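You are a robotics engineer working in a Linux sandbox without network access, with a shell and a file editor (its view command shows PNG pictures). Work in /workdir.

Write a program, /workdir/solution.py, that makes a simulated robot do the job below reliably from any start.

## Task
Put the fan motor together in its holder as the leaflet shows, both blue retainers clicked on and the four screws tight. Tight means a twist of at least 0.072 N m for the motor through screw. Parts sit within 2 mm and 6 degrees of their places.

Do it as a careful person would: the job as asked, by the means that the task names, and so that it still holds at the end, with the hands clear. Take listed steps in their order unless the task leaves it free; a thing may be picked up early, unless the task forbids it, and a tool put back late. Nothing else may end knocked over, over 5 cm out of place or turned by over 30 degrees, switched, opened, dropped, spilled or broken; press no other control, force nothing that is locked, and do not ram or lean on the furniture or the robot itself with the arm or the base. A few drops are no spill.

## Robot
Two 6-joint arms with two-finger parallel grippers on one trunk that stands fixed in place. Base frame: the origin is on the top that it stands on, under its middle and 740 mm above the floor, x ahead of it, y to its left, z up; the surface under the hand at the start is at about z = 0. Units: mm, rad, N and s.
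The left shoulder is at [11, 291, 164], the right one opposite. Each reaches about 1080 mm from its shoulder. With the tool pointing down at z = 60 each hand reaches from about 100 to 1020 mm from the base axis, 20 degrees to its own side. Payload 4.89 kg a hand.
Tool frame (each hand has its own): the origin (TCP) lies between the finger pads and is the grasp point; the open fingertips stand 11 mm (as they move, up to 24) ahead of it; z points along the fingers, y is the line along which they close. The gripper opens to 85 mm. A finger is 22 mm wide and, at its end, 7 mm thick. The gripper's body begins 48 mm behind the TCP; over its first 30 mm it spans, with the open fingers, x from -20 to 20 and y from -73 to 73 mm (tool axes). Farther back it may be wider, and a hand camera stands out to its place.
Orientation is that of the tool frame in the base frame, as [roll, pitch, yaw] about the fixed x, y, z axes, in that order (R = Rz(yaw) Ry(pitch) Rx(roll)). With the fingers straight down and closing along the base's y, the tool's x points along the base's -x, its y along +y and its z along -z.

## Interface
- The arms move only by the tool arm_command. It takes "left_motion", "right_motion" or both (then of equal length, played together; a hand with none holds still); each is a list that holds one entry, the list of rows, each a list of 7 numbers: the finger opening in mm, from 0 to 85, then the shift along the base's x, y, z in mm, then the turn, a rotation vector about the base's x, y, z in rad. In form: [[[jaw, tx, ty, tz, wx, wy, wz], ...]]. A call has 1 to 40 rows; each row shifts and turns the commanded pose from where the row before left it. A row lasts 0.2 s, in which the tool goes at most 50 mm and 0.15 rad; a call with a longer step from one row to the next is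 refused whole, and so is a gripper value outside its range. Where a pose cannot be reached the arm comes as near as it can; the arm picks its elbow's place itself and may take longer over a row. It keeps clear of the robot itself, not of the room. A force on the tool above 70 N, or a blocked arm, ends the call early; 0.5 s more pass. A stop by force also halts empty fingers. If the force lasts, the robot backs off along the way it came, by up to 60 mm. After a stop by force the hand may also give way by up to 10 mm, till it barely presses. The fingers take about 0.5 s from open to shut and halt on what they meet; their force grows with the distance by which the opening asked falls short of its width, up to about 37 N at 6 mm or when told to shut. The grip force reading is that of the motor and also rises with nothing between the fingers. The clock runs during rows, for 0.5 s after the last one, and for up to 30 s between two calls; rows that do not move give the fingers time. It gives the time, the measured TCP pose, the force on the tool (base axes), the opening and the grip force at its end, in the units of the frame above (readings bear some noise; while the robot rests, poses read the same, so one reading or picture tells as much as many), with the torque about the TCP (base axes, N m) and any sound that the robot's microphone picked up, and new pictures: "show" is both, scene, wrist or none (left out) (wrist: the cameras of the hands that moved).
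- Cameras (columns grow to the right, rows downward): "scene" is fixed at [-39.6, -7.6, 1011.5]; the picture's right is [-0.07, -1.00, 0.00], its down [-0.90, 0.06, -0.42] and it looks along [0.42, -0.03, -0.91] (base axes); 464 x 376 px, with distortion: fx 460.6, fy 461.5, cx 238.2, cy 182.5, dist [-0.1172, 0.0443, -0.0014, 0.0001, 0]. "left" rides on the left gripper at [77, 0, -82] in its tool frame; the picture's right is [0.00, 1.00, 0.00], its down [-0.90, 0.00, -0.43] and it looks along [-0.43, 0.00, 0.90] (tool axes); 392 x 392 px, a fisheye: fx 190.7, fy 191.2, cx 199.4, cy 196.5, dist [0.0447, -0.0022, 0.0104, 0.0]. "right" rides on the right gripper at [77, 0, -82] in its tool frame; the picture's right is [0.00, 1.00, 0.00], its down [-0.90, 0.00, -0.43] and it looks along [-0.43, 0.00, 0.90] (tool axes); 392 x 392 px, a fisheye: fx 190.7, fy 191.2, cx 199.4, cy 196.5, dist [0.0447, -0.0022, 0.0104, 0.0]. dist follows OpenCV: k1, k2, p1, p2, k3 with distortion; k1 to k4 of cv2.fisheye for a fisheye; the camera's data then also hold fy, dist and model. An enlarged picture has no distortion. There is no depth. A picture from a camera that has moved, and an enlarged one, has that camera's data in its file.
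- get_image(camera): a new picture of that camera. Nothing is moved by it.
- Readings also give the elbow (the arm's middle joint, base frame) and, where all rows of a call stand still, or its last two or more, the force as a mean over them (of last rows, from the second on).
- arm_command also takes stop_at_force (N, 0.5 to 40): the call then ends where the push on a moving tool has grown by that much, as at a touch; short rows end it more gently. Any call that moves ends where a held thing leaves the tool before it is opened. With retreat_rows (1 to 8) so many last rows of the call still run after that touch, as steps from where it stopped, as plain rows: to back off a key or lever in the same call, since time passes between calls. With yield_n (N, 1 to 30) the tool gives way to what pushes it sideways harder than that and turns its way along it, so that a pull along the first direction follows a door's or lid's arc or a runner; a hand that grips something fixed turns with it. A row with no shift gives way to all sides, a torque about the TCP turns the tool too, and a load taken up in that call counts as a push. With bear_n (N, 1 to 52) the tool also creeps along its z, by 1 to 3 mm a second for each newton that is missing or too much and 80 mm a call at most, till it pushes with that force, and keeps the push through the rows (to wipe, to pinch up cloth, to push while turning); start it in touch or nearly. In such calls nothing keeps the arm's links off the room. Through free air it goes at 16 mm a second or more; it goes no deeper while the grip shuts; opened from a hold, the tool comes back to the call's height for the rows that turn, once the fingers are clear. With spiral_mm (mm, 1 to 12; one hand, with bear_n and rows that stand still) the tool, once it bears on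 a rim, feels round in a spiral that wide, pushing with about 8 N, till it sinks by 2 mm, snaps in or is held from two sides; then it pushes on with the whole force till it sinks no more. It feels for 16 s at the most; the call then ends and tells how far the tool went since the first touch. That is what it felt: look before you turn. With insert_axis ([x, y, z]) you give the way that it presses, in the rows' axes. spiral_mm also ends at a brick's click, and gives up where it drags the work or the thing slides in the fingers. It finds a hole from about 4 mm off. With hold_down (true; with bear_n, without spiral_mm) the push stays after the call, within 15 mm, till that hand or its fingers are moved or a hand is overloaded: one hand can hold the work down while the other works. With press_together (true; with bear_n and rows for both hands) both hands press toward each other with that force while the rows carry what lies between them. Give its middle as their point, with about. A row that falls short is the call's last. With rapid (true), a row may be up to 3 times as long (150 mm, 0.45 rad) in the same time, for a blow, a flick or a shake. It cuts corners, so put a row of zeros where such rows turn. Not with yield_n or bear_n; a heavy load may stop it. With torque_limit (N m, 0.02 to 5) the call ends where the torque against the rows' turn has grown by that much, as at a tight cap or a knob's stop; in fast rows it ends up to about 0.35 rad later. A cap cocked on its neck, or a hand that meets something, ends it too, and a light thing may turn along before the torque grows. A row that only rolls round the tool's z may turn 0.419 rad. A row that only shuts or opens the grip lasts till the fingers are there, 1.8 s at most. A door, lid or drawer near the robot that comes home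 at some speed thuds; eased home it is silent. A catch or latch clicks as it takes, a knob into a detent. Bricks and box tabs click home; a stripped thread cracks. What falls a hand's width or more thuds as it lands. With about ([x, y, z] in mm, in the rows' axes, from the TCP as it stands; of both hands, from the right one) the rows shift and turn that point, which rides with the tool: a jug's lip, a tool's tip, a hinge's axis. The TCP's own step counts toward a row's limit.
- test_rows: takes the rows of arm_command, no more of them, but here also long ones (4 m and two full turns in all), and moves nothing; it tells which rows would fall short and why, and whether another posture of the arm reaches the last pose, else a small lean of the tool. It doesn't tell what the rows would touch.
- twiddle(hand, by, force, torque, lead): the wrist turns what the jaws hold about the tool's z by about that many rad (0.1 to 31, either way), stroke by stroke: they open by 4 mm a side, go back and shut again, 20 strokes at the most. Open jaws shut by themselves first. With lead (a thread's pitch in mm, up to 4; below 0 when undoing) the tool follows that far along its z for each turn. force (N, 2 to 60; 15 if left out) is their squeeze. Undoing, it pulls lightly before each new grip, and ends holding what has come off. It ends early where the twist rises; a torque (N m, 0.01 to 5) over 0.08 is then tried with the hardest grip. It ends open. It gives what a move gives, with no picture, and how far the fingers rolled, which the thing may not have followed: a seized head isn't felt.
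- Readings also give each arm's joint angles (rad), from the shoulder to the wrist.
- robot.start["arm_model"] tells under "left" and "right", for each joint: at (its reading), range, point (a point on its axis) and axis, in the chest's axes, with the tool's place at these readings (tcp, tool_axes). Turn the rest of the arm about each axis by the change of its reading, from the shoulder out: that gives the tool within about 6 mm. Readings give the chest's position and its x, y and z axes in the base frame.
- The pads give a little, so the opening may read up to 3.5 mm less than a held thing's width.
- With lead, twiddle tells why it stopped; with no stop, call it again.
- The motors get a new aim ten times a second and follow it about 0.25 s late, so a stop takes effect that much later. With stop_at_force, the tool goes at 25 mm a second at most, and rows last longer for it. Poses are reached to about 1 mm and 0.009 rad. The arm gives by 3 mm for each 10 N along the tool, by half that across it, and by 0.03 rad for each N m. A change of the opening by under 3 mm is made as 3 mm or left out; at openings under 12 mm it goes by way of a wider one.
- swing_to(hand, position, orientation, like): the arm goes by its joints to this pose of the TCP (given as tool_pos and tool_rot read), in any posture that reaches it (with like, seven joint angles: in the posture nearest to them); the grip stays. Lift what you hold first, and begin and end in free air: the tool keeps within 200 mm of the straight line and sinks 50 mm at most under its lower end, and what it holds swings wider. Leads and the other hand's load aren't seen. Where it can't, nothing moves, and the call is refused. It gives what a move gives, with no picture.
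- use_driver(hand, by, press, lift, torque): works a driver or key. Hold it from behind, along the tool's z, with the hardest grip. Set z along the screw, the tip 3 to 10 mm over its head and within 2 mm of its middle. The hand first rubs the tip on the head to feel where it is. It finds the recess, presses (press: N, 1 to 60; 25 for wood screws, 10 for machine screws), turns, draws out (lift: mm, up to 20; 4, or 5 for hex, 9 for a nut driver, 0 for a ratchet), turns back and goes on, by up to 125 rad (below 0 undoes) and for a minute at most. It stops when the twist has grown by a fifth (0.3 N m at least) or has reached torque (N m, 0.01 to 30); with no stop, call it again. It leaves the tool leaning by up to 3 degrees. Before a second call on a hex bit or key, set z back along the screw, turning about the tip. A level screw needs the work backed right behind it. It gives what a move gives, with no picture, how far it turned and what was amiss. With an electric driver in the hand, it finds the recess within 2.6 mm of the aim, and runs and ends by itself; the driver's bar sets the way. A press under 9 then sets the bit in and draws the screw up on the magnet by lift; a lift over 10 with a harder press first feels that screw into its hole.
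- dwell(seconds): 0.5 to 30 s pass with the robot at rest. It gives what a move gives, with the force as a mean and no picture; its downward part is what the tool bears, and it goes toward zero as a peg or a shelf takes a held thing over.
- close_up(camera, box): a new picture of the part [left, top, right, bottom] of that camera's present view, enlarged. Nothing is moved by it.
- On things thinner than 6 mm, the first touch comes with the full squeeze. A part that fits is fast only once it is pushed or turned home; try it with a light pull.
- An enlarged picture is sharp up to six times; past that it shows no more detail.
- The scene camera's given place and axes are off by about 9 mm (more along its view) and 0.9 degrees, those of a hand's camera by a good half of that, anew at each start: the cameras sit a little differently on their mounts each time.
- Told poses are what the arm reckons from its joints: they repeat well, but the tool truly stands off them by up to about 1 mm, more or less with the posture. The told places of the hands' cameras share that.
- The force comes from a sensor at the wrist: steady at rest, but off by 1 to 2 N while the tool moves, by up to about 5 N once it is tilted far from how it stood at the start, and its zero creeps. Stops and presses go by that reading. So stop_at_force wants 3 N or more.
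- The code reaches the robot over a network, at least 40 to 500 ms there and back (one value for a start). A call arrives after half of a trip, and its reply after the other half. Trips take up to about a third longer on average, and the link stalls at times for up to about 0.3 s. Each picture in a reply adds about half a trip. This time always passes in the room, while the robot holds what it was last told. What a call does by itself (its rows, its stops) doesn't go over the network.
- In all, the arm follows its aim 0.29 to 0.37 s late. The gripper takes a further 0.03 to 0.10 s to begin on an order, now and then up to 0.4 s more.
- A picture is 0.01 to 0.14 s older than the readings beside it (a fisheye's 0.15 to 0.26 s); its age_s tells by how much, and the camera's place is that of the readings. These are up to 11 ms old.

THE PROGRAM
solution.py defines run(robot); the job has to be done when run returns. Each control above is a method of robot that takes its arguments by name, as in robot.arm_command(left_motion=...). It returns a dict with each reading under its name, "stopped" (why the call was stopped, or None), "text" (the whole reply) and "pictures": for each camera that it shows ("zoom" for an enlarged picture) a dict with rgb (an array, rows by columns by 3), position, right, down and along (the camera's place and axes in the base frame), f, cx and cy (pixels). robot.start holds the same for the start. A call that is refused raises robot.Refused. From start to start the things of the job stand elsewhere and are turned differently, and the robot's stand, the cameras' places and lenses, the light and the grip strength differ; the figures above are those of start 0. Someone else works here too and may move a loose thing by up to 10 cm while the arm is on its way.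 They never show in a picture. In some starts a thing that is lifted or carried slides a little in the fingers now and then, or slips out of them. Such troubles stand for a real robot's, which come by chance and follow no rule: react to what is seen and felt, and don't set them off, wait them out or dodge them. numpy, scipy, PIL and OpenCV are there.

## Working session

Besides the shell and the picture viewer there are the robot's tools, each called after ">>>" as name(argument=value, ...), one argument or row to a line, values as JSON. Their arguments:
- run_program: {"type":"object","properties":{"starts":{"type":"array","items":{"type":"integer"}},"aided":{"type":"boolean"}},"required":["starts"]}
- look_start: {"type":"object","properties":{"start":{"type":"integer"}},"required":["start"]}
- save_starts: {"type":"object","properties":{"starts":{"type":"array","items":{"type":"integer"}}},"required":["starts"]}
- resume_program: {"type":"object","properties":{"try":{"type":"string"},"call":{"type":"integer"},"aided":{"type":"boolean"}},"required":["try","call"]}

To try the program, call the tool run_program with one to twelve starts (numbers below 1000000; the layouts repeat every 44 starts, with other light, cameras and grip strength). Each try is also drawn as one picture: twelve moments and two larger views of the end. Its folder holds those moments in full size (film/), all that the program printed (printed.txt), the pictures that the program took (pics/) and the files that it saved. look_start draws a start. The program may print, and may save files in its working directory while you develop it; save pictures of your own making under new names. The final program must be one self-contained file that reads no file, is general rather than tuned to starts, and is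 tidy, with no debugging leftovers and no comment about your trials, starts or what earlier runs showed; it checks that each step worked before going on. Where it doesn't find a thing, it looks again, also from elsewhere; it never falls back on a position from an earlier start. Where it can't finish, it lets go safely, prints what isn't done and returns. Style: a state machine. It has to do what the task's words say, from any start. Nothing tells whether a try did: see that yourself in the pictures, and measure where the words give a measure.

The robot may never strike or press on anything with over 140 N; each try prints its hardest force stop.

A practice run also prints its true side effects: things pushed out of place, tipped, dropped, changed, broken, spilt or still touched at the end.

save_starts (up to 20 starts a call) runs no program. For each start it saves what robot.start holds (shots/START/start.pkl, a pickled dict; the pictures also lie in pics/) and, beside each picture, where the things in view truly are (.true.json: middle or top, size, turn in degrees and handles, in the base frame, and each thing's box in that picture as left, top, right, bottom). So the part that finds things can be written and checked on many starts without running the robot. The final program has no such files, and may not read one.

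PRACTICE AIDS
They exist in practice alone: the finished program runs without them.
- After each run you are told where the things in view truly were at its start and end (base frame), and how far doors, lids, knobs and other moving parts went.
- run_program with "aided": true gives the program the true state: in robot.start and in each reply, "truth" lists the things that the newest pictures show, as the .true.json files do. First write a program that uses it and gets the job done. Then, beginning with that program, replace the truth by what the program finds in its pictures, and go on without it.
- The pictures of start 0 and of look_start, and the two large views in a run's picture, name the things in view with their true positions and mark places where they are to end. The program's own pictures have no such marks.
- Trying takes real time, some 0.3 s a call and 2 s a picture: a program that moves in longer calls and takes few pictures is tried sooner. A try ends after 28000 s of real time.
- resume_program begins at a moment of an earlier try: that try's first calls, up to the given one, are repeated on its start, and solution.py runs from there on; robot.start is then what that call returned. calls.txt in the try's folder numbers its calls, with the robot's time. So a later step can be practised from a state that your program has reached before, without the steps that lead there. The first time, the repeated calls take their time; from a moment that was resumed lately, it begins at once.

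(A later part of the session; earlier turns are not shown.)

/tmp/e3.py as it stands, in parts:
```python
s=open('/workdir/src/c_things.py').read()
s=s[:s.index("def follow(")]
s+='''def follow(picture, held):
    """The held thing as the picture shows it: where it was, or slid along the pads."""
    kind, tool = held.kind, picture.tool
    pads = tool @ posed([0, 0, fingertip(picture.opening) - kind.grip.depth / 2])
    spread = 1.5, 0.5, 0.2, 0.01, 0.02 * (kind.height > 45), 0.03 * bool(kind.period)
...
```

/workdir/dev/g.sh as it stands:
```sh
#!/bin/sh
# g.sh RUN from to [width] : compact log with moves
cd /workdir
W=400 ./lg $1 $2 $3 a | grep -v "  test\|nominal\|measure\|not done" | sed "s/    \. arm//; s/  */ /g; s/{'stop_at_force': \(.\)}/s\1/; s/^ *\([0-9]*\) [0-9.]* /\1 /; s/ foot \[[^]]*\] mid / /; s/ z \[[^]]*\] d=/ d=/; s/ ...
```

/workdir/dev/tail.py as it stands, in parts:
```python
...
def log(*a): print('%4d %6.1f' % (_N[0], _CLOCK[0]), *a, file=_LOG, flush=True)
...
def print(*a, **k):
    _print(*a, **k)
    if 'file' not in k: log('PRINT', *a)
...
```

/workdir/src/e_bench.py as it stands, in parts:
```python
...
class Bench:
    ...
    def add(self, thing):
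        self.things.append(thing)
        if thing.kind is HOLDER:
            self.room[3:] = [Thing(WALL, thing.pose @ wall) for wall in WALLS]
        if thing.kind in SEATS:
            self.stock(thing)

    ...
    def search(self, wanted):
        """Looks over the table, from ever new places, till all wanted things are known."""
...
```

>>> run_program(
  starts=[20,21,22,23,24,25,26,27,28,29,30,31],
  aided=false,
)

```text
start 20: the program ran to its end; ended at 1779 s after 840 calls; force stops 0; side effects: none; picture: runs/030_start20/film.png
truly, at the start (base frame, mm): rear end shield middle [159.0, -8.0, 17.0], turned -24.0 degrees; wound stator middle [327.0, 303.0, 21.0], turned 80.0 degrees; front end shield middle [271.0, 204.0, 18.0], turned 166.0 degrees; motor rotor middle [476.0, 287.0, 17.0], turned 13.0 degrees; black spacer sleeve middle [447.0, 131.0, 5.0], turned 120.0 degrees; oil felt ring middle [193.0, 184.0, 5.0], turned 2.0 degrees; bronze bush middle [490.0, -181.0, 6.0], turned 49.0 degrees; red thrust washer middle [157.0, -251.0, 2.0], turned -55.0 degrees; oil felt ring middle [443.0, -38.0, 5.0], turned 32.0 degrees; bronze bush middle [335.0, 154.0, 6.0], turned -179.0 degrees; red thrust washer middle [253.0, -144.0, 2.0], turned -78.0 degrees; blue bearing retainer middle [223.0, -351.0, 5.0], turned -158.0 degrees; blue bearing retainer middle [330.0, -172.0, 5.0], turned 33.0 degrees; motor through screw middle [410.0, -140.0, 30.0], turned -90.0 degrees; motor through screw middle [410.0, -170.0, 30.0], turned -90.0 degrees; motor through screw middle [410.0, -200.0, 30.0], turned -90.0 degrees
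truly, at the end (base frame, mm): rear end shield middle [320.0, 25.0, 47.0], turned 0.0 degrees; wound stator middle [320.0, 26.0, 70.0], turned 90.0 degrees; front end shield middle [320.0, 25.0, 93.0], turned -179.0 degrees; motor rotor middle [320.0, 26.0, 86.0], turned -1.0 degrees; oil felt ring middle [320.0, 25.0, 111.0], turned 0.0 degrees; bronze bush middle [321.0, 25.0, 112.0], turned 49.0 degrees; red thrust washer middle [321.0, 25.0, 93.0], turned -98.0 degrees; oil felt ring middle [320.0, 26.0, 45.0], turned 29.0 degrees; bronze bush middle [320.0, 26.0, 46.0], turned 180.0 degrees; red thrust washer middle [320.0, 26.0, 56.0], turned -74.0 degrees; blue bearing retainer middle [320.0, 25.0, 116.0], turned -157.0 degrees; blue bearing retainer middle [320.0, 25.0, 51.0], turned 33.0 degrees; motor through screw middle [295.0, 1.0, 78.0], turned -125.0 degrees; motor through screw middle [296.0, 50.0, 78.0], turned -6.0 degrees; motor through screw middle [344.0, 1.0, 78.0], turned -177.0 degrees; motor through screw middle [345.0, 50.0, 78.0], turned 12.0 degrees
pick: the felt ring is not where the fingers took it
pick: the felt ring is no longer where it was seen

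start 21: the program ran to its end; ended at 1732 s after 874 calls; force stops 0; side effects: none; picture: runs/030_start21/film.png
truly, at the start (base frame, mm): rear end shield middle [444.0, 46.0, 17.0], turned -114.0 degrees; wound stator middle [235.0, 363.0, 21.0], turned -3.0 degrees; front end shield middle [97.0, 134.0, 18.0], turned 168.0 degrees; motor rotor middle [414.0, 186.0, 17.0], turned -129.0 degrees; black spacer sleeve middle [239.0, 123.0, 5.0], turned -83.0 degrees; oil felt ring middle [258.0, 194.0, 5.0], turned -101.0 degrees; bronze bush middle [209.0, -212.0, 6.0], turned -108.0 degrees; red thrust washer middle [181.0, -109.0, 2.0], turned -97.0 degrees; oil felt ring middle [494.0, -208.0, 5.0], turned -77.0 degrees; bronze bush middle [467.0, -38.0, 6.0], turned 53.0 degrees; red thrust washer middle [365.0, -148.0, 2.0], turned -79.0 degrees; blue bearing retainer middle [269.0, -93.0, 5.0], turned -16.0 degrees; blue bearing retainer middle [325.0, -77.0, 5.0], turned -152.0 degrees; motor through screw middle [410.0, -90.0, 30.0], turned -90.0 degrees; motor through screw middle [410.0, -120.0, 30.0], turned -90.0 degrees; motor through screw middle [410.0, -150.0, 30.0], turned -90.0 degrees
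truly, at the end (base frame, mm): rear end shield middle [320.0, 75.0, 47.0], turned -90.0 degrees; wound stator middle [319.0, 75.0, 70.0], turned 0.0 degrees; front end shield middle [319.0, 74.0, 93.0], turned 180.0 degrees; motor rotor middle [320.0, 75.0, 86.0], turned 33.0 degrees; black spacer sleeve middle [320.0, 75.0, 86.0], turned -85.0 degrees; oil felt ring middle [320.0, 75.0, 45.0], turned -99.0 degrees; bronze bush middle [319.0, 74.0, 112.0], turned -78.0 degrees; red thrust washer middle [320.0, 75.0, 56.0], turned -92.0 degrees; oil felt ring middle [319.0, 74.0, 111.0], turned -80.0 degrees; bronze bush middle [320.0, 75.0, 46.0], turned 60.0 degrees; red thrust washer middle [320.0, 75.0, 93.0], turned -81.0 degrees; blue bearing retainer middle [319.0, 74.0, 116.0], turned -16.0 degrees; blue bearing retainer middle [320.0, 75.0, 51.0], turned -151.0 degrees; motor through screw middle [296.0, 100.0, 78.0], turned -8.0 degrees; motor through screw middle [344.0, 50.0, 78.0], turned -178.0 degrees; motor through screw middle [295.0, 51.0, 78.0], turned -122.0 degrees
place: the bush slipped out of the left hand
confirm: the bush does not sit in its place
pick: the rotor is no longer where it was seen

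start 22: the program ran to its end; ended at 1541 s after 787 calls; force stops 0; side effects: none; picture: runs/030_start22/film.png
truly, at the start (base frame, mm): rear end shield middle [373.0, 232.0, 17.0], turned -91.0 degrees; wound stator middle [481.0, 297.0, 21.0], turned 37.0 degrees; front end shield middle [189.0, 103.0, 18.0], turned -117.0 degrees; motor rotor middle [486.0, 205.0, 17.0], turned -38.0 degrees; black spacer sleeve middle [263.0, -251.0, 5.0], turned -144.0 degrees; oil felt ring middle [344.0, -259.0, 5.0], turned 178.0 degrees; bronze bush middle [444.0, 103.0, 6.0], turned -165.0 degrees; red thrust washer middle [219.0, -115.0, 2.0], turned -119.0 degrees; oil felt ring middle [304.0, 204.0, 5.0], turned 35.0 degrees; bronze bush middle [486.0, 6.0, 6.0], turned 4.0 degrees; red thrust washer middle [363.0, -143.0, 2.0], turned -61.0 degrees; blue bearing retainer middle [250.0, -30.0, 5.0], turned 151.0 degrees; blue bearing retainer middle [158.0, -10.0, 5.0], turned 52.0 degrees; motor through screw middle [410.0, -90.0, 30.0], turned -90.0 degrees; motor through screw middle [410.0, -120.0, 30.0], turned -90.0 degrees; motor through screw middle [410.0, -150.0, 30.0], turned -90.0 degrees
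truly, at the end (base frame, mm): rear end shield middle [320.0, 75.0, 47.0], turned -90.0 degrees; wound stator middle [320.0, 75.0, 70.0], turned 0.0 degrees; front end shield middle [321.0, 75.0, 93.0], turned -90.0 degrees; motor rotor middle [320.0, 76.0, 86.0], turned -49.0 degrees; black spacer sleeve middle [320.0, 76.0, 86.0], turned 161.0 degrees; oil felt ring middle [320.0, 75.0, 111.0], turned 180.0 degrees; bronze bush middle [320.0, 76.0, 46.0], turned -166.0 degrees; red thrust washer middle [320.0, 76.0, 56.0], turned -121.0 degrees; oil felt ring middle [320.0, 76.0, 45.0], turned 98.0 degrees; bronze bush middle [320.0, 75.0, 112.0], turned 2.0 degrees; red thrust washer middle [320.0, 75.0, 93.0], turned -61.0 degrees; blue bearing retainer middle [320.0, 75.0, 51.0], turned 136.0 degrees; blue bearing retainer middle [321.0, 75.0, 116.0], turned 52.0 degrees; motor through screw middle [296.0, 100.0, 78.0], turned -4.0 degrees; motor through screw middle [344.0, 51.0, 78.0], turned -176.0 degrees; motor through screw middle [295.0, 51.0, 78.0], turned -121.0 degrees

start 23: the program ran to its end; ended at 1923 s after 831 calls; force stops 0; side effects: none; picture: runs/030_start23/film.png
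truly, at the start (base frame, mm): rear end shield middle [331.0, 162.0, 17.0], turned -25.0 degrees; wound stator middle [79.0, 101.0, 21.0], turned 52.0 degrees; front end shield middle [194.0, 236.0, 18.0], turned 77.0 degrees; motor rotor middle [469.0, 122.0, 17.0], turned -141.0 degrees; black spacer sleeve middle [162.0, 36.0, 5.0], turned -95.0 degrees; oil felt ring middle [244.0, -40.0, 5.0], turned -174.0 degrees; bronze bush middle [381.0, -65.0, 6.0], turned 128.0 degrees; red thrust washer middle [145.0, -243.0, 2.0], turned -108.0 degrees; oil felt ring middle [229.0, -213.0, 5.0], turned -25.0 degrees; bronze bush middle [372.0, -197.0, 6.0], turned 43.0 degrees; red thrust washer middle [315.0, -172.0, 2.0], turned -100.0 degrees; blue bearing retainer middle [234.0, -133.0, 5.0], turned 176.0 degrees; blue bearing retainer middle [495.0, -96.0, 5.0], turned 161.0 degrees; motor through screw middle [410.0, -140.0, 30.0], turned -90.0 degrees; motor through screw middle [410.0, -170.0, 30.0], turned -90.0 degrees; motor through screw middle [410.0, -200.0, 30.0], turned -90.0 degrees
truly, at the end (base frame, mm): rear end shield middle [320.0, 25.0, 47.0], turned 0.0 degrees; wound stator middle [320.0, 26.0, 70.0], turned 90.0 degrees; front end shield middle [320.0, 26.0, 93.0], turned 90.0 degrees; motor rotor middle [320.0, 26.0, 86.0], turned 89.0 degrees; black spacer sleeve middle [321.0, 26.0, 86.0], turned -93.0 degrees; oil felt ring middle [320.0, 25.0, 45.0], turned -166.0 degrees; bronze bush middle [320.0, 25.0, 112.0], turned 129.0 degrees; red thrust washer middle [321.0, 26.0, 93.0], turned -110.0 degrees; oil felt ring middle [321.0, 25.0, 111.0], turned 7.0 degrees; bronze bush middle [320.0, 26.0, 46.0], turned 42.0 degrees;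 red thrust washer middle [320.0, 26.0, 56.0], turned -89.0 degrees; blue bearing retainer middle [320.0, 25.0, 51.0], turned 176.0 degrees; blue bearing retainer middle [320.0, 26.0, 116.0], turned -154.0 degrees; motor through screw middle [296.0, 1.0, 78.0], turned -121.0 degrees; motor through screw middle [296.0, 50.0, 78.0], turned -1.0 degrees; motor through screw middle [345.0, 1.0, 78.0], turned -180.0 degrees
pick: the felt ring is not where the fingers took it
pick: the felt ring is no longer where it was seen

start 24: the program ran to its end; ended at 1844 s after 983 calls; force stops 0; side effects: none; picture: runs/030_start24/film.png
truly, at the start (base frame, mm): rear end shield middle [407.0, 365.0, 17.0], turned 35.0 degrees; wound stator middle [435.0, -107.0, 21.0], turned 15.0 degrees; front end shield middle [158.0, 275.0, 18.0], turned -133.0 degrees; motor rotor middle [193.0, 82.0, 17.0], turned 90.0 degrees; oil felt ring middle [300.0, 104.0, 5.0], turned 169.0 degrees; bronze bush middle [476.0, -190.0, 6.0], turned 137.0 degrees; red thrust washer middle [198.0, -290.0, 2.0], turned -70.0 degrees; oil felt ring middle [466.0, 0.0, 5.0], turned -141.0 degrees; bronze bush middle [419.0, 17.0, 6.0], turned 87.0 degrees; red thrust washer middle [210.0, -221.0, 2.0], turned -75.0 degrees; blue bearing retainer middle [198.0, -74.0, 5.0], turned 13.0 degrees; blue bearing retainer middle [123.0, -110.0, 5.0], turned -41.0 degrees; motor through screw middle [410.0, -190.0, 30.0], turned -90.0 degrees; motor through screw middle [410.0, -220.0, 30.0], turned -90.0 degrees; motor through screw middle [410.0, -250.0, 30.0], turned -90.0 degrees; motor through screw middle [410.0, -280.0, 30.0], turned -90.0 degrees
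truly, at the end (base frame, mm): rear end shield middle [320.0, -25.0, 47.0], turned 0.0 degrees; wound stator middle [320.0, -25.0, 70.0], turned 0.0 degrees; front end shield middle [319.0, -24.0, 94.0], turned -180.0 degrees; motor rotor middle [319.0, -25.0, 86.0], turned 94.0 degrees; oil felt ring middle [319.0, -25.0, 45.0], turned 174.0 degrees; bronze bush middle [476.0, -190.0, 6.0], turned 137.0 degrees; red thrust washer middle [319.0, -25.0, 93.0], turned -24.0 degrees; oil felt ring middle [466.0, 0.0, 5.0], turned -141.0 degrees; bronze bush middle [319.0, -25.0, 46.0], turned 47.0 degrees; red thrust washer middle [319.0, -25.0, 56.0], turned -58.0 degrees; blue bearing retainer middle [320.0, -25.0, 51.0], turned 13.0 degrees; blue bearing retainer middle [123.0, -110.0, 5.0], turned -41.0 degrees; motor through screw middle [295.0, -50.0, 83.0], turned -51.0 degrees; motor through screw middle [344.0, -1.0, 83.0], turned 153.0 degrees; motor through screw middle [295.0, 0.0, 83.0], turned 112.0 degrees; motor through screw middle [309.0, -113.0, 3.0], turned 81.0 degrees
place: the screw is not where the fingers took it
place: the screw is not where the fingers took it
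place: the screw slipped out of the right hand
confirm: the screw does not sit in its place
nudge: neither hand can get at the screw
nudge: neither hand can get at the screw
find: no screw is to be seen
pick: the screw is no longer where it was seen
pick: the screw is no longer where it was seen
pick: the screw is no longer where it was seen
pick: the screw is no longer where it was seen
nudge: neither hand can get at the screw
not done: screw
not done: driver
not done: bush
not done: felt ring
not done: retainer

start 25: the program ran to its end; ended at 2343 s after 1051 calls; force stops 0; side effects: none; picture: runs/030_start25/film.png
truly, at the start (base frame, mm): rear end shield middle [265.0, -237.0, 17.0], turned 96.0 degrees; wound stator middle [481.0, 98.0, 21.0], turned 92.0 degrees; front end shield middle [369.0, 256.0, 18.0], turned 96.0 degrees; motor rotor middle [484.0, 157.0, 17.0], turned -56.0 degrees; black spacer sleeve middle [351.0, -268.0, 5.0], turned 65.0 degrees; oil felt ring middle [318.0, 29.0, 5.0], turned -172.0 degrees; bronze bush middle [450.0, 30.0, 6.0], turned -26.0 degrees; red thrust washer middle [231.0, -347.0, 2.0], turned -104.0 degrees; oil felt ring middle [305.0, 81.0, 5.0], turned -52.0 degrees; bronze bush middle [394.0, 72.0, 6.0], turned 95.0 degrees; red thrust washer middle [272.0, -317.0, 2.0], turned -116.0 degrees; blue bearing retainer middle [160.0, -41.0, 5.0], turned -42.0 degrees; blue bearing retainer middle [462.0, -38.0, 5.0], turned -170.0 degrees; motor through screw middle [410.0, -240.0, 30.0], turned -90.0 degrees; motor through screw middle [410.0, -270.0, 30.0], turned -90.0 degrees; motor through screw middle [410.0, -300.0, 30.0], turned -90.0 degrees
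truly, at the end (base frame, mm): rear end shield middle [320.0, -75.0, 47.0], turned 90.0 degrees; wound stator middle [319.0, -75.0, 70.0], turned 90.0 degrees; front end shield middle [319.0, -75.0, 93.0], turned 90.0 degrees; motor rotor middle [320.0, -75.0, 86.0], turned 168.0 degrees; black spacer sleeve middle [320.0, -75.0, 86.0], turned -74.0 degrees; oil felt ring middle [319.0, -75.0, 111.0], turned 156.0 degrees; bronze bush middle [319.0, -75.0, 112.0], turned -23.0 degrees; red thrust washer middle [320.0, -75.0, 93.0], turned -136.0 degrees; oil felt ring middle [320.0, -75.0, 45.0], turned -55.0 degrees; bronze bush middle [320.0, -75.0, 46.0], turned 95.0 degrees; red thrust washer middle [320.0, -75.0, 56.0], turned -113.0 degrees; blue bearing retainer middle [320.0, -75.0, 51.0], turned -37.0 degrees; blue bearing retainer middle [319.0, -75.0, 116.0], turned -156.0 degrees; motor through screw middle [295.0, -99.0, 78.0], turned -173.0 degrees; motor through screw middle [344.0, -50.0, 78.0], turned 14.0 degrees; motor through screw middle [295.0, -50.0, 78.0], turned -4.0 degrees
place: the stator does not go into its place
pick: the sleeve slipped out of the right hand
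pick: the sleeve is no longer where it was seen
pick: the sleeve slipped out of the right hand
pick: the sleeve is no longer where it was seen

start 26: the program ran to its end; ended at 1514 s after 751 calls; force stops 0; side effects: none; picture: runs/030_start26/film.png
truly, at the start (base frame, mm): rear end shield middle [309.0, 141.0, 17.0], turned -142.0 degrees; wound stator middle [451.0, 46.0, 21.0], turned -63.0 degrees; front end shield middle [470.0, 242.0, 18.0], turned -83.0 degrees; motor rotor middle [330.0, 308.0, 17.0], turned 23.0 degrees; black spacer sleeve middle [420.0, -45.0, 5.0], turned -102.0 degrees; oil felt ring middle [225.0, -220.0, 5.0], turned -80.0 degrees; bronze bush middle [448.0, -170.0, 6.0], turned -116.0 degrees; red thrust washer middle [346.0, -208.0, 2.0], turned -108.0 degrees; oil felt ring middle [497.0, -284.0, 5.0], turned 167.0 degrees; bronze bush middle [272.0, -371.0, 6.0], turned 13.0 degrees; red thrust washer middle [230.0, -284.0, 2.0], turned -91.0 degrees; blue bearing retainer middle [190.0, -99.0, 5.0], turned 52.0 degrees; blue bearing retainer middle [321.0, -265.0, 5.0], turned -45.0 degrees; motor through screw middle [410.0, -190.0, 30.0], turned -90.0 degrees; motor through screw middle [410.0, -220.0, 30.0], turned -90.0 degrees; motor through screw middle [410.0, -250.0, 30.0], turned -90.0 degrees
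truly, at the end (base frame, mm): rear end shield middle [320.0, -24.0, 47.0], turned -180.0 degrees; wound stator middle [320.0, -25.0, 70.0], turned -90.0 degrees; front end shield middle [320.0, -25.0, 93.0], turned -90.0 degrees; motor rotor middle [320.0, -25.0, 86.0], turned -2.0 degrees; oil felt ring middle [320.0, -25.0, 45.0], turned -68.0 degrees; bronze bush middle [320.0, -25.0, 46.0], turned -147.0 degrees; red thrust washer middle [321.0, -25.0, 56.0], turned -80.0 degrees; oil felt ring middle [320.0, -25.0, 111.0], turned 137.0 degrees; bronze bush middle [320.0, -24.0, 112.0], turned 42.0 degrees; red thrust washer middle [321.0, -25.0, 93.0], turned -120.0 degrees; blue bearing retainer middle [320.0, -25.0, 116.0], turned 52.0 degrees; blue bearing retainer middle [320.0, -24.0, 51.0], turned -45.0 degrees; motor through screw middle [296.0, 0.0, 78.0], turned -4.0 degrees; motor through screw middle [345.0, -49.0, 78.0], turned -177.0 degrees; motor through screw middle [345.0, 0.0, 78.0], turned 22.0 degrees; motor through screw middle [296.0, -49.0, 78.0], turned -169.0 degrees

start 27: the program ran to its end; ended at 1699 s after 847 calls; force stops 0; side effects: none; picture: runs/030_start27/film.png
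truly, at the start (base frame, mm): rear end shield middle [326.0, 90.0, 17.0], turned -66.0 degrees; wound stator middle [409.0, 355.0, 21.0], turned 34.0 degrees; front end shield middle [300.0, 207.0, 18.0], turned -38.0 degrees; motor rotor middle [476.0, 26.0, 17.0], turned 160.0 degrees; black spacer sleeve middle [419.0, 127.0, 5.0], turned 4.0 degrees; oil felt ring middle [222.0, -121.0, 5.0], turned 137.0 degrees; bronze bush middle [472.0, -245.0, 6.0], turned 0.0 degrees; oil felt ring middle [482.0, -138.0, 5.0], turned 175.0 degrees; red thrust washer middle [288.0, -236.0, 2.0], turned -122.0 degrees; blue bearing retainer middle [161.0, 61.0, 5.0], turned 159.0 degrees; blue bearing retainer middle [324.0, -188.0, 5.0], turned 128.0 degrees; motor through screw middle [410.0, -190.0, 30.0], turned -90.0 degrees; motor through screw middle [410.0, -220.0, 30.0], turned -90.0 degrees; motor through screw middle [410.0, -250.0, 30.0], turned -90.0 degrees; motor through screw middle [410.0, -280.0, 30.0], turned -90.0 degrees; leaflet middle [634.0, -25.0, 133.0], turned -90.0 degrees
truly, at the end (base frame, mm): rear end shield middle [320.0, -25.0, 47.0], turned -90.0 degrees; wound stator middle [320.0, -25.0, 70.0], turned 0.0 degrees; front end shield middle [320.0, -25.0, 93.0], turned 0.0 degrees; motor rotor middle [320.0, -25.0, 86.0], turned 154.0 degrees; black spacer sleeve middle [320.0, -25.0, 86.0], turned -35.0 degrees; bronze bush middle [320.0, -25.0, 46.0], turned -25.0 degrees; oil felt ring middle [320.0, -26.0, 111.0], turned -179.0 degrees; bronze bush middle [320.0, -25.0, 112.0], turned -177.0 degrees; red thrust washer middle [320.0, -26.0, 93.0], turned -122.0 degrees; blue bearing retainer middle [320.0, -25.0, 116.0], turned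 159.0 degrees; blue bearing retainer middle [320.0, -25.0, 51.0], turned 129.0 degrees; motor through screw middle [296.0, -1.0, 78.0], turned -14.0 degrees; motor through screw middle [345.0, -49.0, 78.0], turned -174.0 degrees; motor through screw middle [345.0, 0.0, 78.0], turned 25.0 degrees; motor through screw middle [296.0, -50.0, 78.0], turned -166.0 degrees; electric cross screwdriver middle [422.0, -384.0, 159.0], turned -90.0 degrees
truly, parts that move: electric cross screwdriver shaft turns from 0 (shut) to 360 (open) degrees: -0 at the start, -0 to -0 on the way, -0 at the end; way bar (green end pushed in: it drives in; red: o slides from -5 (shut) to 5 (open) mm: 5 at the start, 5 to 5 on the way, 5 at the end
pick: the rotor is no longer where it was seen

start 28: the program ran to its end; ended at 4102 s after 2503 calls; force stops 0; side effects: none; picture: runs/030_start28/film.png
truly, at the start (base frame, mm): rear end shield middle [132.0, -22.0, 17.0], turned -62.0 degrees; wound stator middle [398.0, 88.0, 21.0], turned -175.0 degrees; front end shield middle [253.0, 309.0, 18.0], turned 110.0 degrees; motor rotor middle [296.0, 199.0, 17.0], turned 74.0 degrees; black spacer sleeve middle [562.0, -282.0, 5.0], turned -106.0 degrees; oil felt ring middle [255.0, 78.0, 5.0], turned -24.0 degrees; bronze bush middle [208.0, -87.0, 6.0], turned 108.0 degrees; red thrust washer middle [167.0, -281.0, 2.0], turned -110.0 degrees; oil felt ring middle [284.0, -359.0, 5.0], turned -141.0 degrees; bronze bush middle [338.0, 63.0, 6.0], turned 105.0 degrees; red thrust washer middle [254.0, -230.0, 2.0], turned -57.0 degrees; blue bearing retainer middle [214.0, -139.0, 5.0], turned 73.0 degrees; blue bearing retainer middle [343.0,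 -201.0, 5.0], turned 84.0 degrees; motor through screw middle [410.0, -190.0, 30.0], turned -90.0 degrees; motor through screw middle [410.0, -220.0, 30.0], turned -90.0 degrees; motor through screw middle [410.0, -250.0, 30.0], turned -90.0 degrees
truly, at the end (base frame, mm): rear end shield middle [321.0, -24.0, 47.0], turned -90.0 degrees; wound stator middle [398.0, 88.0, 21.0], turned -175.0 degrees; front end shield middle [253.0, 309.0, 18.0], turned 110.0 degrees; motor rotor middle [296.0, 199.0, 17.0], turned 74.0 degrees; black spacer sleeve middle [562.0, -282.0, 5.0], turned -106.0 degrees; oil felt ring middle [321.0, -24.0, 45.0], turned 1.0 degrees; bronze bush middle [321.0, -24.0, 46.0], turned 107.0 degrees; red thrust washer middle [167.0, -281.0, 2.0], turned -110.0 degrees; oil felt ring middle [321.0, -24.0, 55.0], turned -150.0 degrees; bronze bush middle [338.0, 63.0, 6.0], turned 105.0 degrees; red thrust washer middle [254.0, -230.0, 2.0], turned -57.0 degrees; blue bearing retainer middle [214.0, -139.0, 5.0], turned 73.0 degrees; blue bearing retainer middle [343.0, -201.0, 5.0], turned 84.0 degrees; motor through screw middle [410.0, -190.0, 30.0], turned -90.0 degrees; motor through screw middle [410.0, -220.0, 30.0], turned -90.0 degrees; motor through screw middle [410.0, -250.0, 30.0], turned -90.0 degrees
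confirm: the felt ring does not sit in its place
pick: the felt ring is no longer where it was seen
confirm: the felt ring does not sit in its place
confirm: the felt ring does not sit in its place
confirm: the felt ring does not sit in its place
confirm: the felt ring does not sit in its place
confirm: the felt ring does not sit in its place
confirm: the felt ring does not sit in its place
confirm: the felt ring does not sit in its place
confirm: the felt ring does not sit in its place
confirm: the felt ring does not sit in its place
confirm: the felt ring does not sit in its place
confirm: the felt ring does not sit in its place
not done: felt ring
not done: retainer
not done: washer
not done: stator
not done: rotor
not done: sleeve
not done: washer
not done: front end shield
not done: screw
not done: screw
not done: screw
not done: screw
not done: driver
not done: bush
not done: felt ring
not done: retainer

start 29: the program ran to its end; ended at 1807 s after 936 calls; force stops 0; side effects: none; picture: runs/030_start29/film.png
truly, at the start (base frame, mm): rear end shield middle [382.0, -116.0, 17.0], turned -161.0 degrees; wound stator middle [298.0, 71.0, 21.0], turned 21.0 degrees; front end shield middle [96.0, 247.0, 18.0], turned -139.0 degrees; motor rotor middle [368.0, 314.0, 17.0], turned 51.0 degrees; black spacer sleeve middle [195.0, -368.0, 5.0], turned -120.0 degrees; oil felt ring middle [261.0, -116.0, 5.0], turned -85.0 degrees; red thrust washer middle [170.0, -226.0, 2.0], turned -74.0 degrees; oil felt ring middle [173.0, -74.0, 5.0], turned 122.0 degrees; bronze bush middle [166.0, 54.0, 6.0], turned 78.0 degrees; red thrust washer middle [285.0, -229.0, 2.0], turned -53.0 degrees; blue bearing retainer middle [418.0,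 -221.0, 5.0], turned -37.0 degrees; blue bearing retainer middle [226.0, -165.0, 5.0], turned -20.0 degrees; motor through screw middle [360.0, -190.0, 30.0], turned -90.0 degrees; motor through screw middle [360.0, -220.0, 30.0], turned -90.0 degrees; motor through screw middle [360.0, -250.0, 30.0], turned -90.0 degrees; motor through screw middle [360.0, -280.0, 30.0], turned -90.0 degrees
truly, at the end (base frame, mm): rear end shield middle [270.0, -25.0, 47.0], turned 180.0 degrees; wound stator middle [270.0, -24.0, 70.0], turned 0.0 degrees; front end shield middle [271.0, -25.0, 93.0], turned -90.0 degrees; motor rotor middle [270.0, -25.0, 86.0], turned 36.0 degrees; oil felt ring middle [271.0, -25.0, 45.0], turned -86.0 degrees; bronze bush middle [271.0, -25.0, 112.0], turned 137.0 degrees; red thrust washer middle [270.0, -25.0, 93.0], turned -56.0 degrees; oil felt ring middle [271.0, -25.0, 111.0], turned 138.0 degrees; bronze bush middle [271.0, -25.0, 46.0], turned 78.0 degrees; red thrust washer middle [271.0, -25.0, 56.0], turned -20.0 degrees; blue bearing retainer middle [271.0, -25.0, 116.0], turned -37.0 degrees; blue bearing retainer middle [270.0, -25.0, 51.0], turned -20.0 degrees; motor through screw middle [295.0, 0.0, 78.0], turned -117.0 degrees; motor through screw middle [245.0, -49.0, 78.0], turned -115.0 degrees; motor through screw middle [246.0, 0.0, 78.0], turned -8.0 degrees; motor through screw middle [294.0, -49.0, 78.0], turned -162.0 degrees
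place: the rotor does not go into its place
pick: the fingers did not close on the sleeve
pick: the sleeve is no longer where it was seen

start 30: the program ran to its end; ended at 1430 s after 731 calls; force stops 0; side effects: none; picture: runs/030_start30/film.png
truly, at the start (base frame, mm): rear end shield middle [312.0, -103.0, 17.0], turned -9.0 degrees; wound stator middle [494.0, 346.0, 21.0], turned 5.0 degrees; front end shield middle [343.0, 465.0, 18.0], turned 154.0 degrees; motor rotor middle [447.0, 27.0, 17.0], turned -26.0 degrees; black spacer sleeve middle [452.0, 151.0, 5.0], turned -139.0 degrees; oil felt ring middle [510.0, -195.0, 5.0], turned -19.0 degrees; bronze bush middle [189.0, 109.0, 6.0], turned -17.0 degrees; red thrust washer middle [176.0, -185.0, 2.0], turned -89.0 degrees; oil felt ring middle [177.0, -109.0, 5.0], turned 107.0 degrees; bronze bush middle [399.0, 222.0, 6.0], turned -137.0 degrees; red thrust washer middle [458.0, -131.0, 2.0], turned -77.0 degrees; blue bearing retainer middle [215.0, 52.0, 5.0], turned 161.0 degrees; blue bearing retainer middle [233.0, -307.0, 5.0], turned -63.0 degrees; motor through screw middle [410.0, -90.0, 30.0], turned -90.0 degrees; motor through screw middle [410.0, -120.0, 30.0], turned -90.0 degrees; motor through screw middle [410.0, -150.0, 30.0], turned -90.0 degrees
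truly, at the end (base frame, mm): rear end shield middle [320.0, 75.0, 47.0], turned 0.0 degrees; wound stator middle [320.0, 75.0, 70.0], turned 0.0 degrees; front end shield middle [320.0, 76.0, 93.0], turned -180.0 degrees; motor rotor middle [320.0, 75.0, 86.0], turned 90.0 degrees; oil felt ring middle [320.0, 75.0, 111.0], turned -20.0 degrees; bronze bush middle [320.0, 76.0, 112.0], turned -19.0 degrees; red thrust washer middle [320.0, 75.0, 93.0], turned -75.0 degrees; oil felt ring middle [320.0, 75.0, 45.0], turned 121.0 degrees; bronze bush middle [320.0, 76.0, 46.0], turned -141.0 degrees; red thrust washer middle [320.0, 75.0, 56.0], turned -77.0 degrees; blue bearing retainer middle [320.0, 75.0, 51.0], turned 160.0 degrees; blue bearing retainer middle [320.0, 76.0, 116.0], turned -63.0 degrees; motor through screw middle [296.0, 100.0, 78.0], turned -19.0 degrees; motor through screw middle [344.0, 50.0, 78.0], turned 178.0 degrees; motor through screw middle [295.0, 51.0, 78.0], turned -176.0 degrees; motor through screw middle [345.0, 99.0, 78.0], turned -11.0 degrees

start 31: the program ran to its end; ended at 1807 s after 850 calls; force stops 0; side effects: none; picture: runs/030_start31/film.png
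truly, at the start (base frame, mm): rear end shield middle [206.0, 312.0, 17.0], turned 27.0 degrees; wound stator middle [411.0, 45.0, 21.0], turned -92.0 degrees; front end shield middle [356.0, 155.0, 18.0], turned 114.0 degrees; motor rotor middle [465.0, 190.0, 17.0], turned -22.0 degrees; black spacer sleeve middle [320.0, -148.0, 5.0], turned 3.0 degrees; oil felt ring middle [282.0, -116.0, 5.0], turned 44.0 degrees; bronze bush middle [353.0, -152.0, 6.0], turned 157.0 degrees; red thrust washer middle [217.0, -185.0, 2.0], turned -62.0 degrees; oil felt ring middle [481.0, -241.0, 5.0], turned 3.0 degrees; bronze bush middle [251.0, -261.0, 6.0], turned 157.0 degrees; red thrust washer middle [307.0, -211.0, 2.0], turned -59.0 degrees; blue bearing retainer middle [491.0, -2.0, 5.0], turned 24.0 degrees; blue bearing retainer middle [348.0, -260.0, 5.0], turned 119.0 degrees; motor through screw middle [410.0, -190.0, 30.0], turned -90.0 degrees; motor through screw middle [410.0, -220.0, 30.0], turned -90.0 degrees; motor through screw middle [410.0, -250.0, 30.0], turned -90.0 degrees
truly, at the end (base frame, mm): rear end shield middle [320.0, -25.0, 47.0], turned 0.0 degrees; wound stator middle [320.0, -25.0, 70.0], turned -90.0 degrees; front end shield middle [320.0, -25.0, 93.0], turned 90.0 degrees; motor rotor middle [320.0, -25.0, 86.0], turned 145.0 degrees; black spacer sleeve middle [320.0, -25.0, 86.0], turned 3.0 degrees; oil felt ring middle [320.0, -25.0, 45.0], turned 44.0 degrees; bronze bush middle [320.0, -25.0, 46.0], turned 172.0 degrees; red thrust washer middle [320.0, -25.0, 93.0], turned -52.0 degrees; oil felt ring middle [321.0, -25.0, 111.0], turned 49.0 degrees; bronze bush middle [320.0, -25.0, 112.0], turned -171.0 degrees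; red thrust washer middle [320.0, -25.0, 56.0], turned -26.0 degrees; blue bearing retainer middle [320.0, -25.0, 116.0], turned 24.0 degrees; blue bearing retainer middle [320.0, -25.0, 51.0], turned 119.0 degrees; motor through screw middle [296.0, 0.0, 78.0], turned -6.0 degrees; motor through screw middle [345.0, -49.0, 78.0], turned -163.0 degrees; motor through screw middle [345.0, 0.0, 78.0], turned 19.0 degrees
place: the rotor slipped out of the left hand
confirm: the rotor does not sit in its place
pick: the rotor slipped out of the left hand
place: the rotor is not where the fingers took it
place: the rotor is not where the fingers took it
pick: the fingers met something at the rotor
```

```bash
cd /workdir && n=$(grep "STATE PLACE 2 " runs/030_start28/log.txt | head -1 | awk '{print $1}'); W=260 ./lg 030_start28 $((n-45)) $((n+110)) | grep -v "nominal\|grasp\|load" | sed 's/  */ /g; s/ foot \[[^]]*\] mid / /' | cut -c1-170 | head -n 60; grep calibrated runs/030_start28/log.txt | cut -c1-170
```

```text
 118 246.2 == STATE CONFIRM 0 rear end shield cpu 37
 125 260.5 measure rear end shield 0.57 tint [-0. -0.01 -0.21]
 125 260.5 sighted rear end shield [320.78 -23.62 47.38] yaw 0.2 tilt 0.3 sc 0.57 miss [0.61 0.12 0.38] 
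 125 260.5 == STATE FIND 1 bush cpu 37
 125 260.5 == STATE PICK 1 bush cpu 37
 128 268.9 measure bush 0.86 tint [ 0.55 0.77 -0.71]
 128 268.9 examined bush [208.76 -85.3 6. ] yaw 0.0 tilt 0.0 sc 0.85 
 135 282.1 == STATE PLACE 1 bush cpu 43
 142 294.4 lowered foot [320.55 -23.45 40.08] home [320.87 -23.59 40. ]
 144 297.6 == STATE CONFIRM 1 bush cpu 43
 150 306.2 measure bush 0.72 tint [ 0.42 0.64 -0.62]
 150 306.2 sighted bush [320.23 -23.83 45.95] yaw 0.2 tilt 0.3 sc 0.72 miss [-0.63 -0.24 -0.05] 
 150 306.2 == STATE FIND 2 felt ring cpu 43
 150 306.2 == STATE PICK 2 felt ring cpu 43
 155 323.9 measure felt ring 0.80 tint [ 0.25 0.46 -0.27]
 155 323.9 examined felt ring [255.45 78.82 5. ] yaw 0.0 tilt 0.0 sc 0.87 
 162 336.9 == STATE PLACE 2 felt ring cpu 48
 173 355.3 lowered foot [320.36 -23.79 41.76] home [320.87 -23.59 40. ]
 175 358.6 == STATE CONFIRM 2 felt ring cpu 48
 181 367.3 measure felt ring 0.59 tint [ 0.1 0.3 -0.41]
 181 367.3 sighted felt ring [320.59 -23.87 47.04] yaw 0.2 tilt 0.4 sc 0.59 miss [-0.28 -0.28 2.04] 
 189 384.4 locate felt ring ['0.70 t0 a0 [321. -23. 46.]', '0.68 t0 a0 [321. -23. 46.]', '0.67 t13 a87 [321. -24. 47.]']
 189 384.4 seek felt ring [320.17 -23.74 30. ] -> felt ring [321.38 -22.16 53.45] yaw -135.7 tilt 40.7 sc 0.56 
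 189 384.4 PRINT confirm: the felt ring does not sit in its place
 189 384.4 == STATE RECOVER 2 felt ring cpu 57
 190 395.0 == STATE FIND 2 felt ring cpu 57
 190 395.0 == STATE PICK 2 felt ring cpu 57
 193 402.0 measure felt ring 0.24 tint [0.11 0.2 0.12]
 196 405.7 locate felt ring ['0.35 t0 a0 [319. -26. 50.]', '0.27 t22 a-47 [323. -23. 45.]', '0.25 t43 a93 [310. -32. 57.]']
 196 405.7 PRINT pick: the felt ring is no longer where it was seen
 196 405.7 == STATE RECOVER 2 felt ring cpu 60
 197 407.7 == STATE FIND 2 felt ring cpu 60
 231 466.6 locate felt ring ['0.17 t63 a-90 [ 272. -307. 9.]']
 231 466.6 seek felt ring [ 273.62 -309.26 12. ] -> None 
 237 474.9 locate felt ring []
 237 474.9 seek felt ring [ 338.06 -308.78 12. ] -> None 
 243 482.4 locate felt ring []
 243 482.4 seek felt ring [ 325.95 -308.91 12. ] -> None 
  39   55.5 calibrated left [-1.94 -2.83 -4.31] [-2.46  5.67  0.08] bias [ 0.94 -1.37  0.  ] holder [319.97 -24.36] -0.1332152180204396
  50   81.0 calibrated right [-3.27 -6.55 -0.44] [-4.81 -6.53 -0.94] bias [-0.06  0.21  0.  ] holder [320.17 -23.45] 0.14551513897455076
  80  173.0 calibrated left [-3.34 -2.75 -4.48] [-2.27 10.11  0.77] bias [ 0.94 -1.37  0.  ] holder [319.98 -24.37] -0.08256105644526816
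  91  200.7 calibrated right [-1.55 -6.59 -0.46] [ -5.09 -11.18  -5.63] bias [-0.06  0.21  0.  ] holder [320.17 -23.74] 0.3363072306159553
```

```bash
cd /workdir && dev/g.sh 030_start28 162 176 150 | grep -v STATE; W=260 ./lg 030_start28 162 174 a | grep "arm l" | tail -n 8 | sed 's/  */ /g' | cut -c1-150; echo; echo "felt lowering, all runs:"; for d in runs/029_* runs/030_*; do awk '/STATE PLACE/{f=($0~/felt/); n=0} f&&/stop_at_force/{n++} f&&/lowered/{gsub(/[][]/," "); split($0,a," +"); for(i=1;i<=NF;i++) if($i=="foot") z=$(i+3); printf "%s(%d) ", z-$NF, n}' $d/log.txt | sed "s/^/$(basename $d | sed s/start//): /"; echo -n "| "; done | fold -w 3000
```

```text
162 load left in tool [ 0 0 30] felt ring [255 79 58] yaw -30 tilt 0 sc 0 
164 l 13 [320 -24 109] [0 0] F [-0 0 0] w 23 g 1 
165 load left in tool [-0 0 30] felt ring [321 -23 83] yaw 0 tilt 0 sc 0 
166 l 2 [321 -24 110] [ 0 -0] F [-0 0 -0] w 23 g 1 
167 l 6 s5 [320 -24 86] [ 0 -0] F [-0 0 0] w 23 g 1 
168 l 2 [320 -25 85] [ 0 -0] F [-0 0 0] w 23 g 1 
169 l 2 [320 -24 84] [ 0 -0] F [-0 0 0] w 23 g 1 
170 l 2 [321 -24 85] [ 0 -0] F [-0 0 0 ] w 23 g 0 
171 l 2 [320 -24 85] [ 0 -0] F [-0 0 0 ] w 23 g 1 
172 l 2 [320 -25 85] [ 0 -0] F [-0 0 -0] w 23 g 0 
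173 l 13 s5 [320 -25 72] [ 0 -0] F [-1 0 1] w 23 g 0 TOUCH 
173 lowered foot [320 -23 41] home [320 -23 40 ]
174 l 2 [320 -25 72] [ 0 -0] F [-1 0 0] w 32 g 0 
175 l 4 [320 -24 108 ] [ 0 -0] F [-0 0 -0] w 32 g 0 
 167 345.0 . arm l 6 {'stop_at_force': 5} [320.3 -24.3 86.7] [ 0. -0.] F [-0.2 0.7 0.1] w 23.7 g 1.1 
 168 346.4 . arm l 2 [320. -25.4 85.8] [ 0. -0.] F [-0.5 0.7 0.2] w 23.7 g 1.2 
 169 347.7 . arm l 2 [320.2 -24.2 84.8] [ 0. -0.] F [-0.8 0.3 0.3] w 23.7 g 1.4 
 170 349.0 . arm l 2 [321. -24.4 85.3] [ 0. -0.] F [-0.4 0.2 0. ] w 23.7 g 0.5 
 171 350.4 . arm l 2 [320.9 -24.4 85.2] [ 0. -0.] F [-0.6 0.6 0. ] w 23.7 g 1.8 
 172 351.7 . arm l 2 [320.6 -25.2 85.3] [ 0. -0.] F [-0.3 0.2 -0.2] w 23.7 g 0.8 
 173 355.3 . arm l 13 {'stop_at_force': 5} [320. -25. 72.5] [ 0. -0.] F [-1.3 0.8 1.2] w 23.2 g 0.2 TOUCH 
 174 356.8 . arm l 2 [320. -25. 72.5] [ 0. -0.] F [-1.2 0.7 0.1] w 32.4 g 0.1 

felt lowering, all runs:
029_134: -0.8(2) 0.39(2) | 029_137: -1.59(2) -0.74(2) | 029_142: -0.99(2) -0.78(2) | 029_146: -0.48(2) -1.41(2) | 029_151: -1.07(2) -0.77(2) | 029_52: -0.3(2) -1.16(2) | 029_56: -0.09(2) -1.38(2) | 029_60: -0.32(2) -1.06(2) | 029_9: -1.54(2) -1.25(2) | 029_96: -1.03(2) -0.72(2) | 030_20: -0.55(2) -1.01(2) | 030_21: -0.53(2) -0.46(2) | 030_22: -1.54(2) -1.07(2) | 030_23: -0.75(2) 0.08(2) | 030_24: -1.58(2) | 030_25: -1(2) -1.01(2) | 030_26: -0.35(2) -0.47(2) | 030_27: -0.04(2) -0.09(3) | 030_28: 1.76(2) -0.46(4) -0.23(3) -0.36(3) -0.44(2) -0.69(3) 0(3) -0.52(3) -0.88(2) -0.44(3) 0.25(3) 0.01(3) | 030_29: -1.53(2) -1.13(2) | 030_30: -0.81(2) -0.62(2) | 030_31: -0.42(2) -1.26(2) | 
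```

```bash
cd /workdir && cat > dev/stat.py <<'E'
import glob,re,sys,collections,numpy as np
low=collections.defaultdict(list);sig=collections.defaultdict(list);nf=collections.defaultdict(list)
def vec(s): return np.array(s.split(),float)
for pre in sys.argv[1:]:
  for d in sorted(glob.glob('/workdir/runs/%s_*'%pre)):
    st=None;seen=set()
    for l in open(d+'/log.txt'):
        m=re.search(r'== STATE (\w+) (\d+) (.*) cpu',l)
        if m: st=(m[1],int(m[2]),m[3]);n=0;continue
        if not st: continue
        n+='stop_at_force' in l
        k=(st[1] if not 10<=st[1]<=13 else 10,st[2])
        if 'lowered' in l and ('l',st[1]) not in seen:
            a,b=re.findall(r'\[([^]]*)\]',l);low[k].append(vec(a)-vec(b));nf[k].append(n);seen.add(('l',st[1]))
        if 'sighted' in l and st[0]=='CONFIRM' and ('l',st[1]) in seen and st[1] not in seen:
            sig[k].append([*vec(re.search(r'miss \[([^]]*)\]',l)[1]),float(re.search(r' sc (\S+)',l)[1]),float(re.search(r' tilt (\S+)',l)[1])]);seen.add(st[1])
np.set_printoptions(precision=2,suppress=True)
for k in sorted(low):
    a=np.array(low[k]);s=np.array(sig[k])
    print('%2d %-8s'%(k[0],k[1][:8]),'low z %.1f..%.1f'%(a[:,2].min(),np.sort(a[:,2])[-2]),'%.1f'%a[:,2].max(),'feels',np.sort(nf[k])[-4:],'| xy',np.sort(np.hypot(s[:,0],s[:,1]))[-2:],'z %.1f'%s[:,2].min(),np.sort(s[:,2])[-2:],'sc',np.sort(s[:,3])[:2],'tilt %.1f'%s[:,4].max())
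E
python dev/stat.py 028 029 030
```

```text
 0 rear end low z -0.4..0.1 0.2 feels [2 2 2 2] | xy [0.67 0.78] z -0.8 [0.39 0.4 ] sc [0.57 0.62] tilt 0.3
 1 bush     low z -0.2..0.3 1.2 feels [2 2 2 2] | xy [1.06 1.11] z -0.4 [0.54 0.56] sc [0.68 0.72] tilt 0.4
 2 felt rin low z -1.7..1.8 1.8 feels [ 2  2  2 12] | xy [0.96 1.15] z -0.3 [2.04 2.23] sc [0.59 0.61] tilt 0.6
 3 retainer low z -0.5..0.5 1.1 feels [2 2 2 3] | xy [0.99 1.11] z -0.7 [0.6  0.79] sc [0.71 0.72] tilt 1.0
 4 washer   low z 1.0..1.6 1.7 feels [2 2 2 2] | xy [0.67 0.74] z -0.4 [0.42 0.75] sc [0.73 0.75] tilt 0.5
 5 stator   low z -0.2..0.6 0.8 feels [2 2 2 2] | xy [1.08 1.21] z -0.1 [0.79 0.91] sc [0.75 0.77] tilt 0.5
 6 rotor    low z -1.4..0.6 2.7 feels [ 6  6 11 15] | xy [1.52 2.21] z -0.2 [1.15 1.31] sc [0.65 0.66] tilt 0.4
 7 sleeve   low z -3.1..-1.1 -1.0 feels [3 3 3 3] | xy [1.58 1.64] z -0.7 [1.06 1.06] sc [0.5  0.51] tilt 0.3
 8 washer   low z -3.3..-1.1 -1.1 feels [3 3 3 3] | xy [1.87 1.88] z -0.5 [0.99 1.32] sc [0.54 0.55] tilt 0.4
 9 front en low z -0.2..1.2 1.7 feels [3 3 3 4] | xy [1.55 1.91] z -0.7 [0.5 0.7] sc [0.61 0.7 ] tilt 0.5
10 screw    low z -1.7..1.7 1.8 feels [ 8 18 18 20] | xy [1.86 3.51] z -0.9 [0.84 1.07] sc [0.16 0.58] tilt 0.3
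14 driver   low z -1.7..0.3 1.7 feels [3 3 3 3] | xy [3.56 4.42] z -0.7 [0.67 1.03] sc [0.53 0.6 ] tilt 1.5
15 bush     low z -0.9..0.2 0.2 feels [3 3 3 3] | xy [1.4  1.51] z -0.5 [0.55 0.94] sc [0.53 0.56] tilt 0.5
16 felt rin low z -1.4..0.1 0.4 feels [2 3 3 4] | xy [0.86 1.21] z -0.3 [0.61 1.88] sc [0.54 0.54] tilt 0.9
17 retainer low z -0.2..0.6 0.7 feels [2 2 2 3] | xy [1.33 1.55] z -0.3 [0.46 0.54] sc [0.55 0.56] tilt 0.6
```

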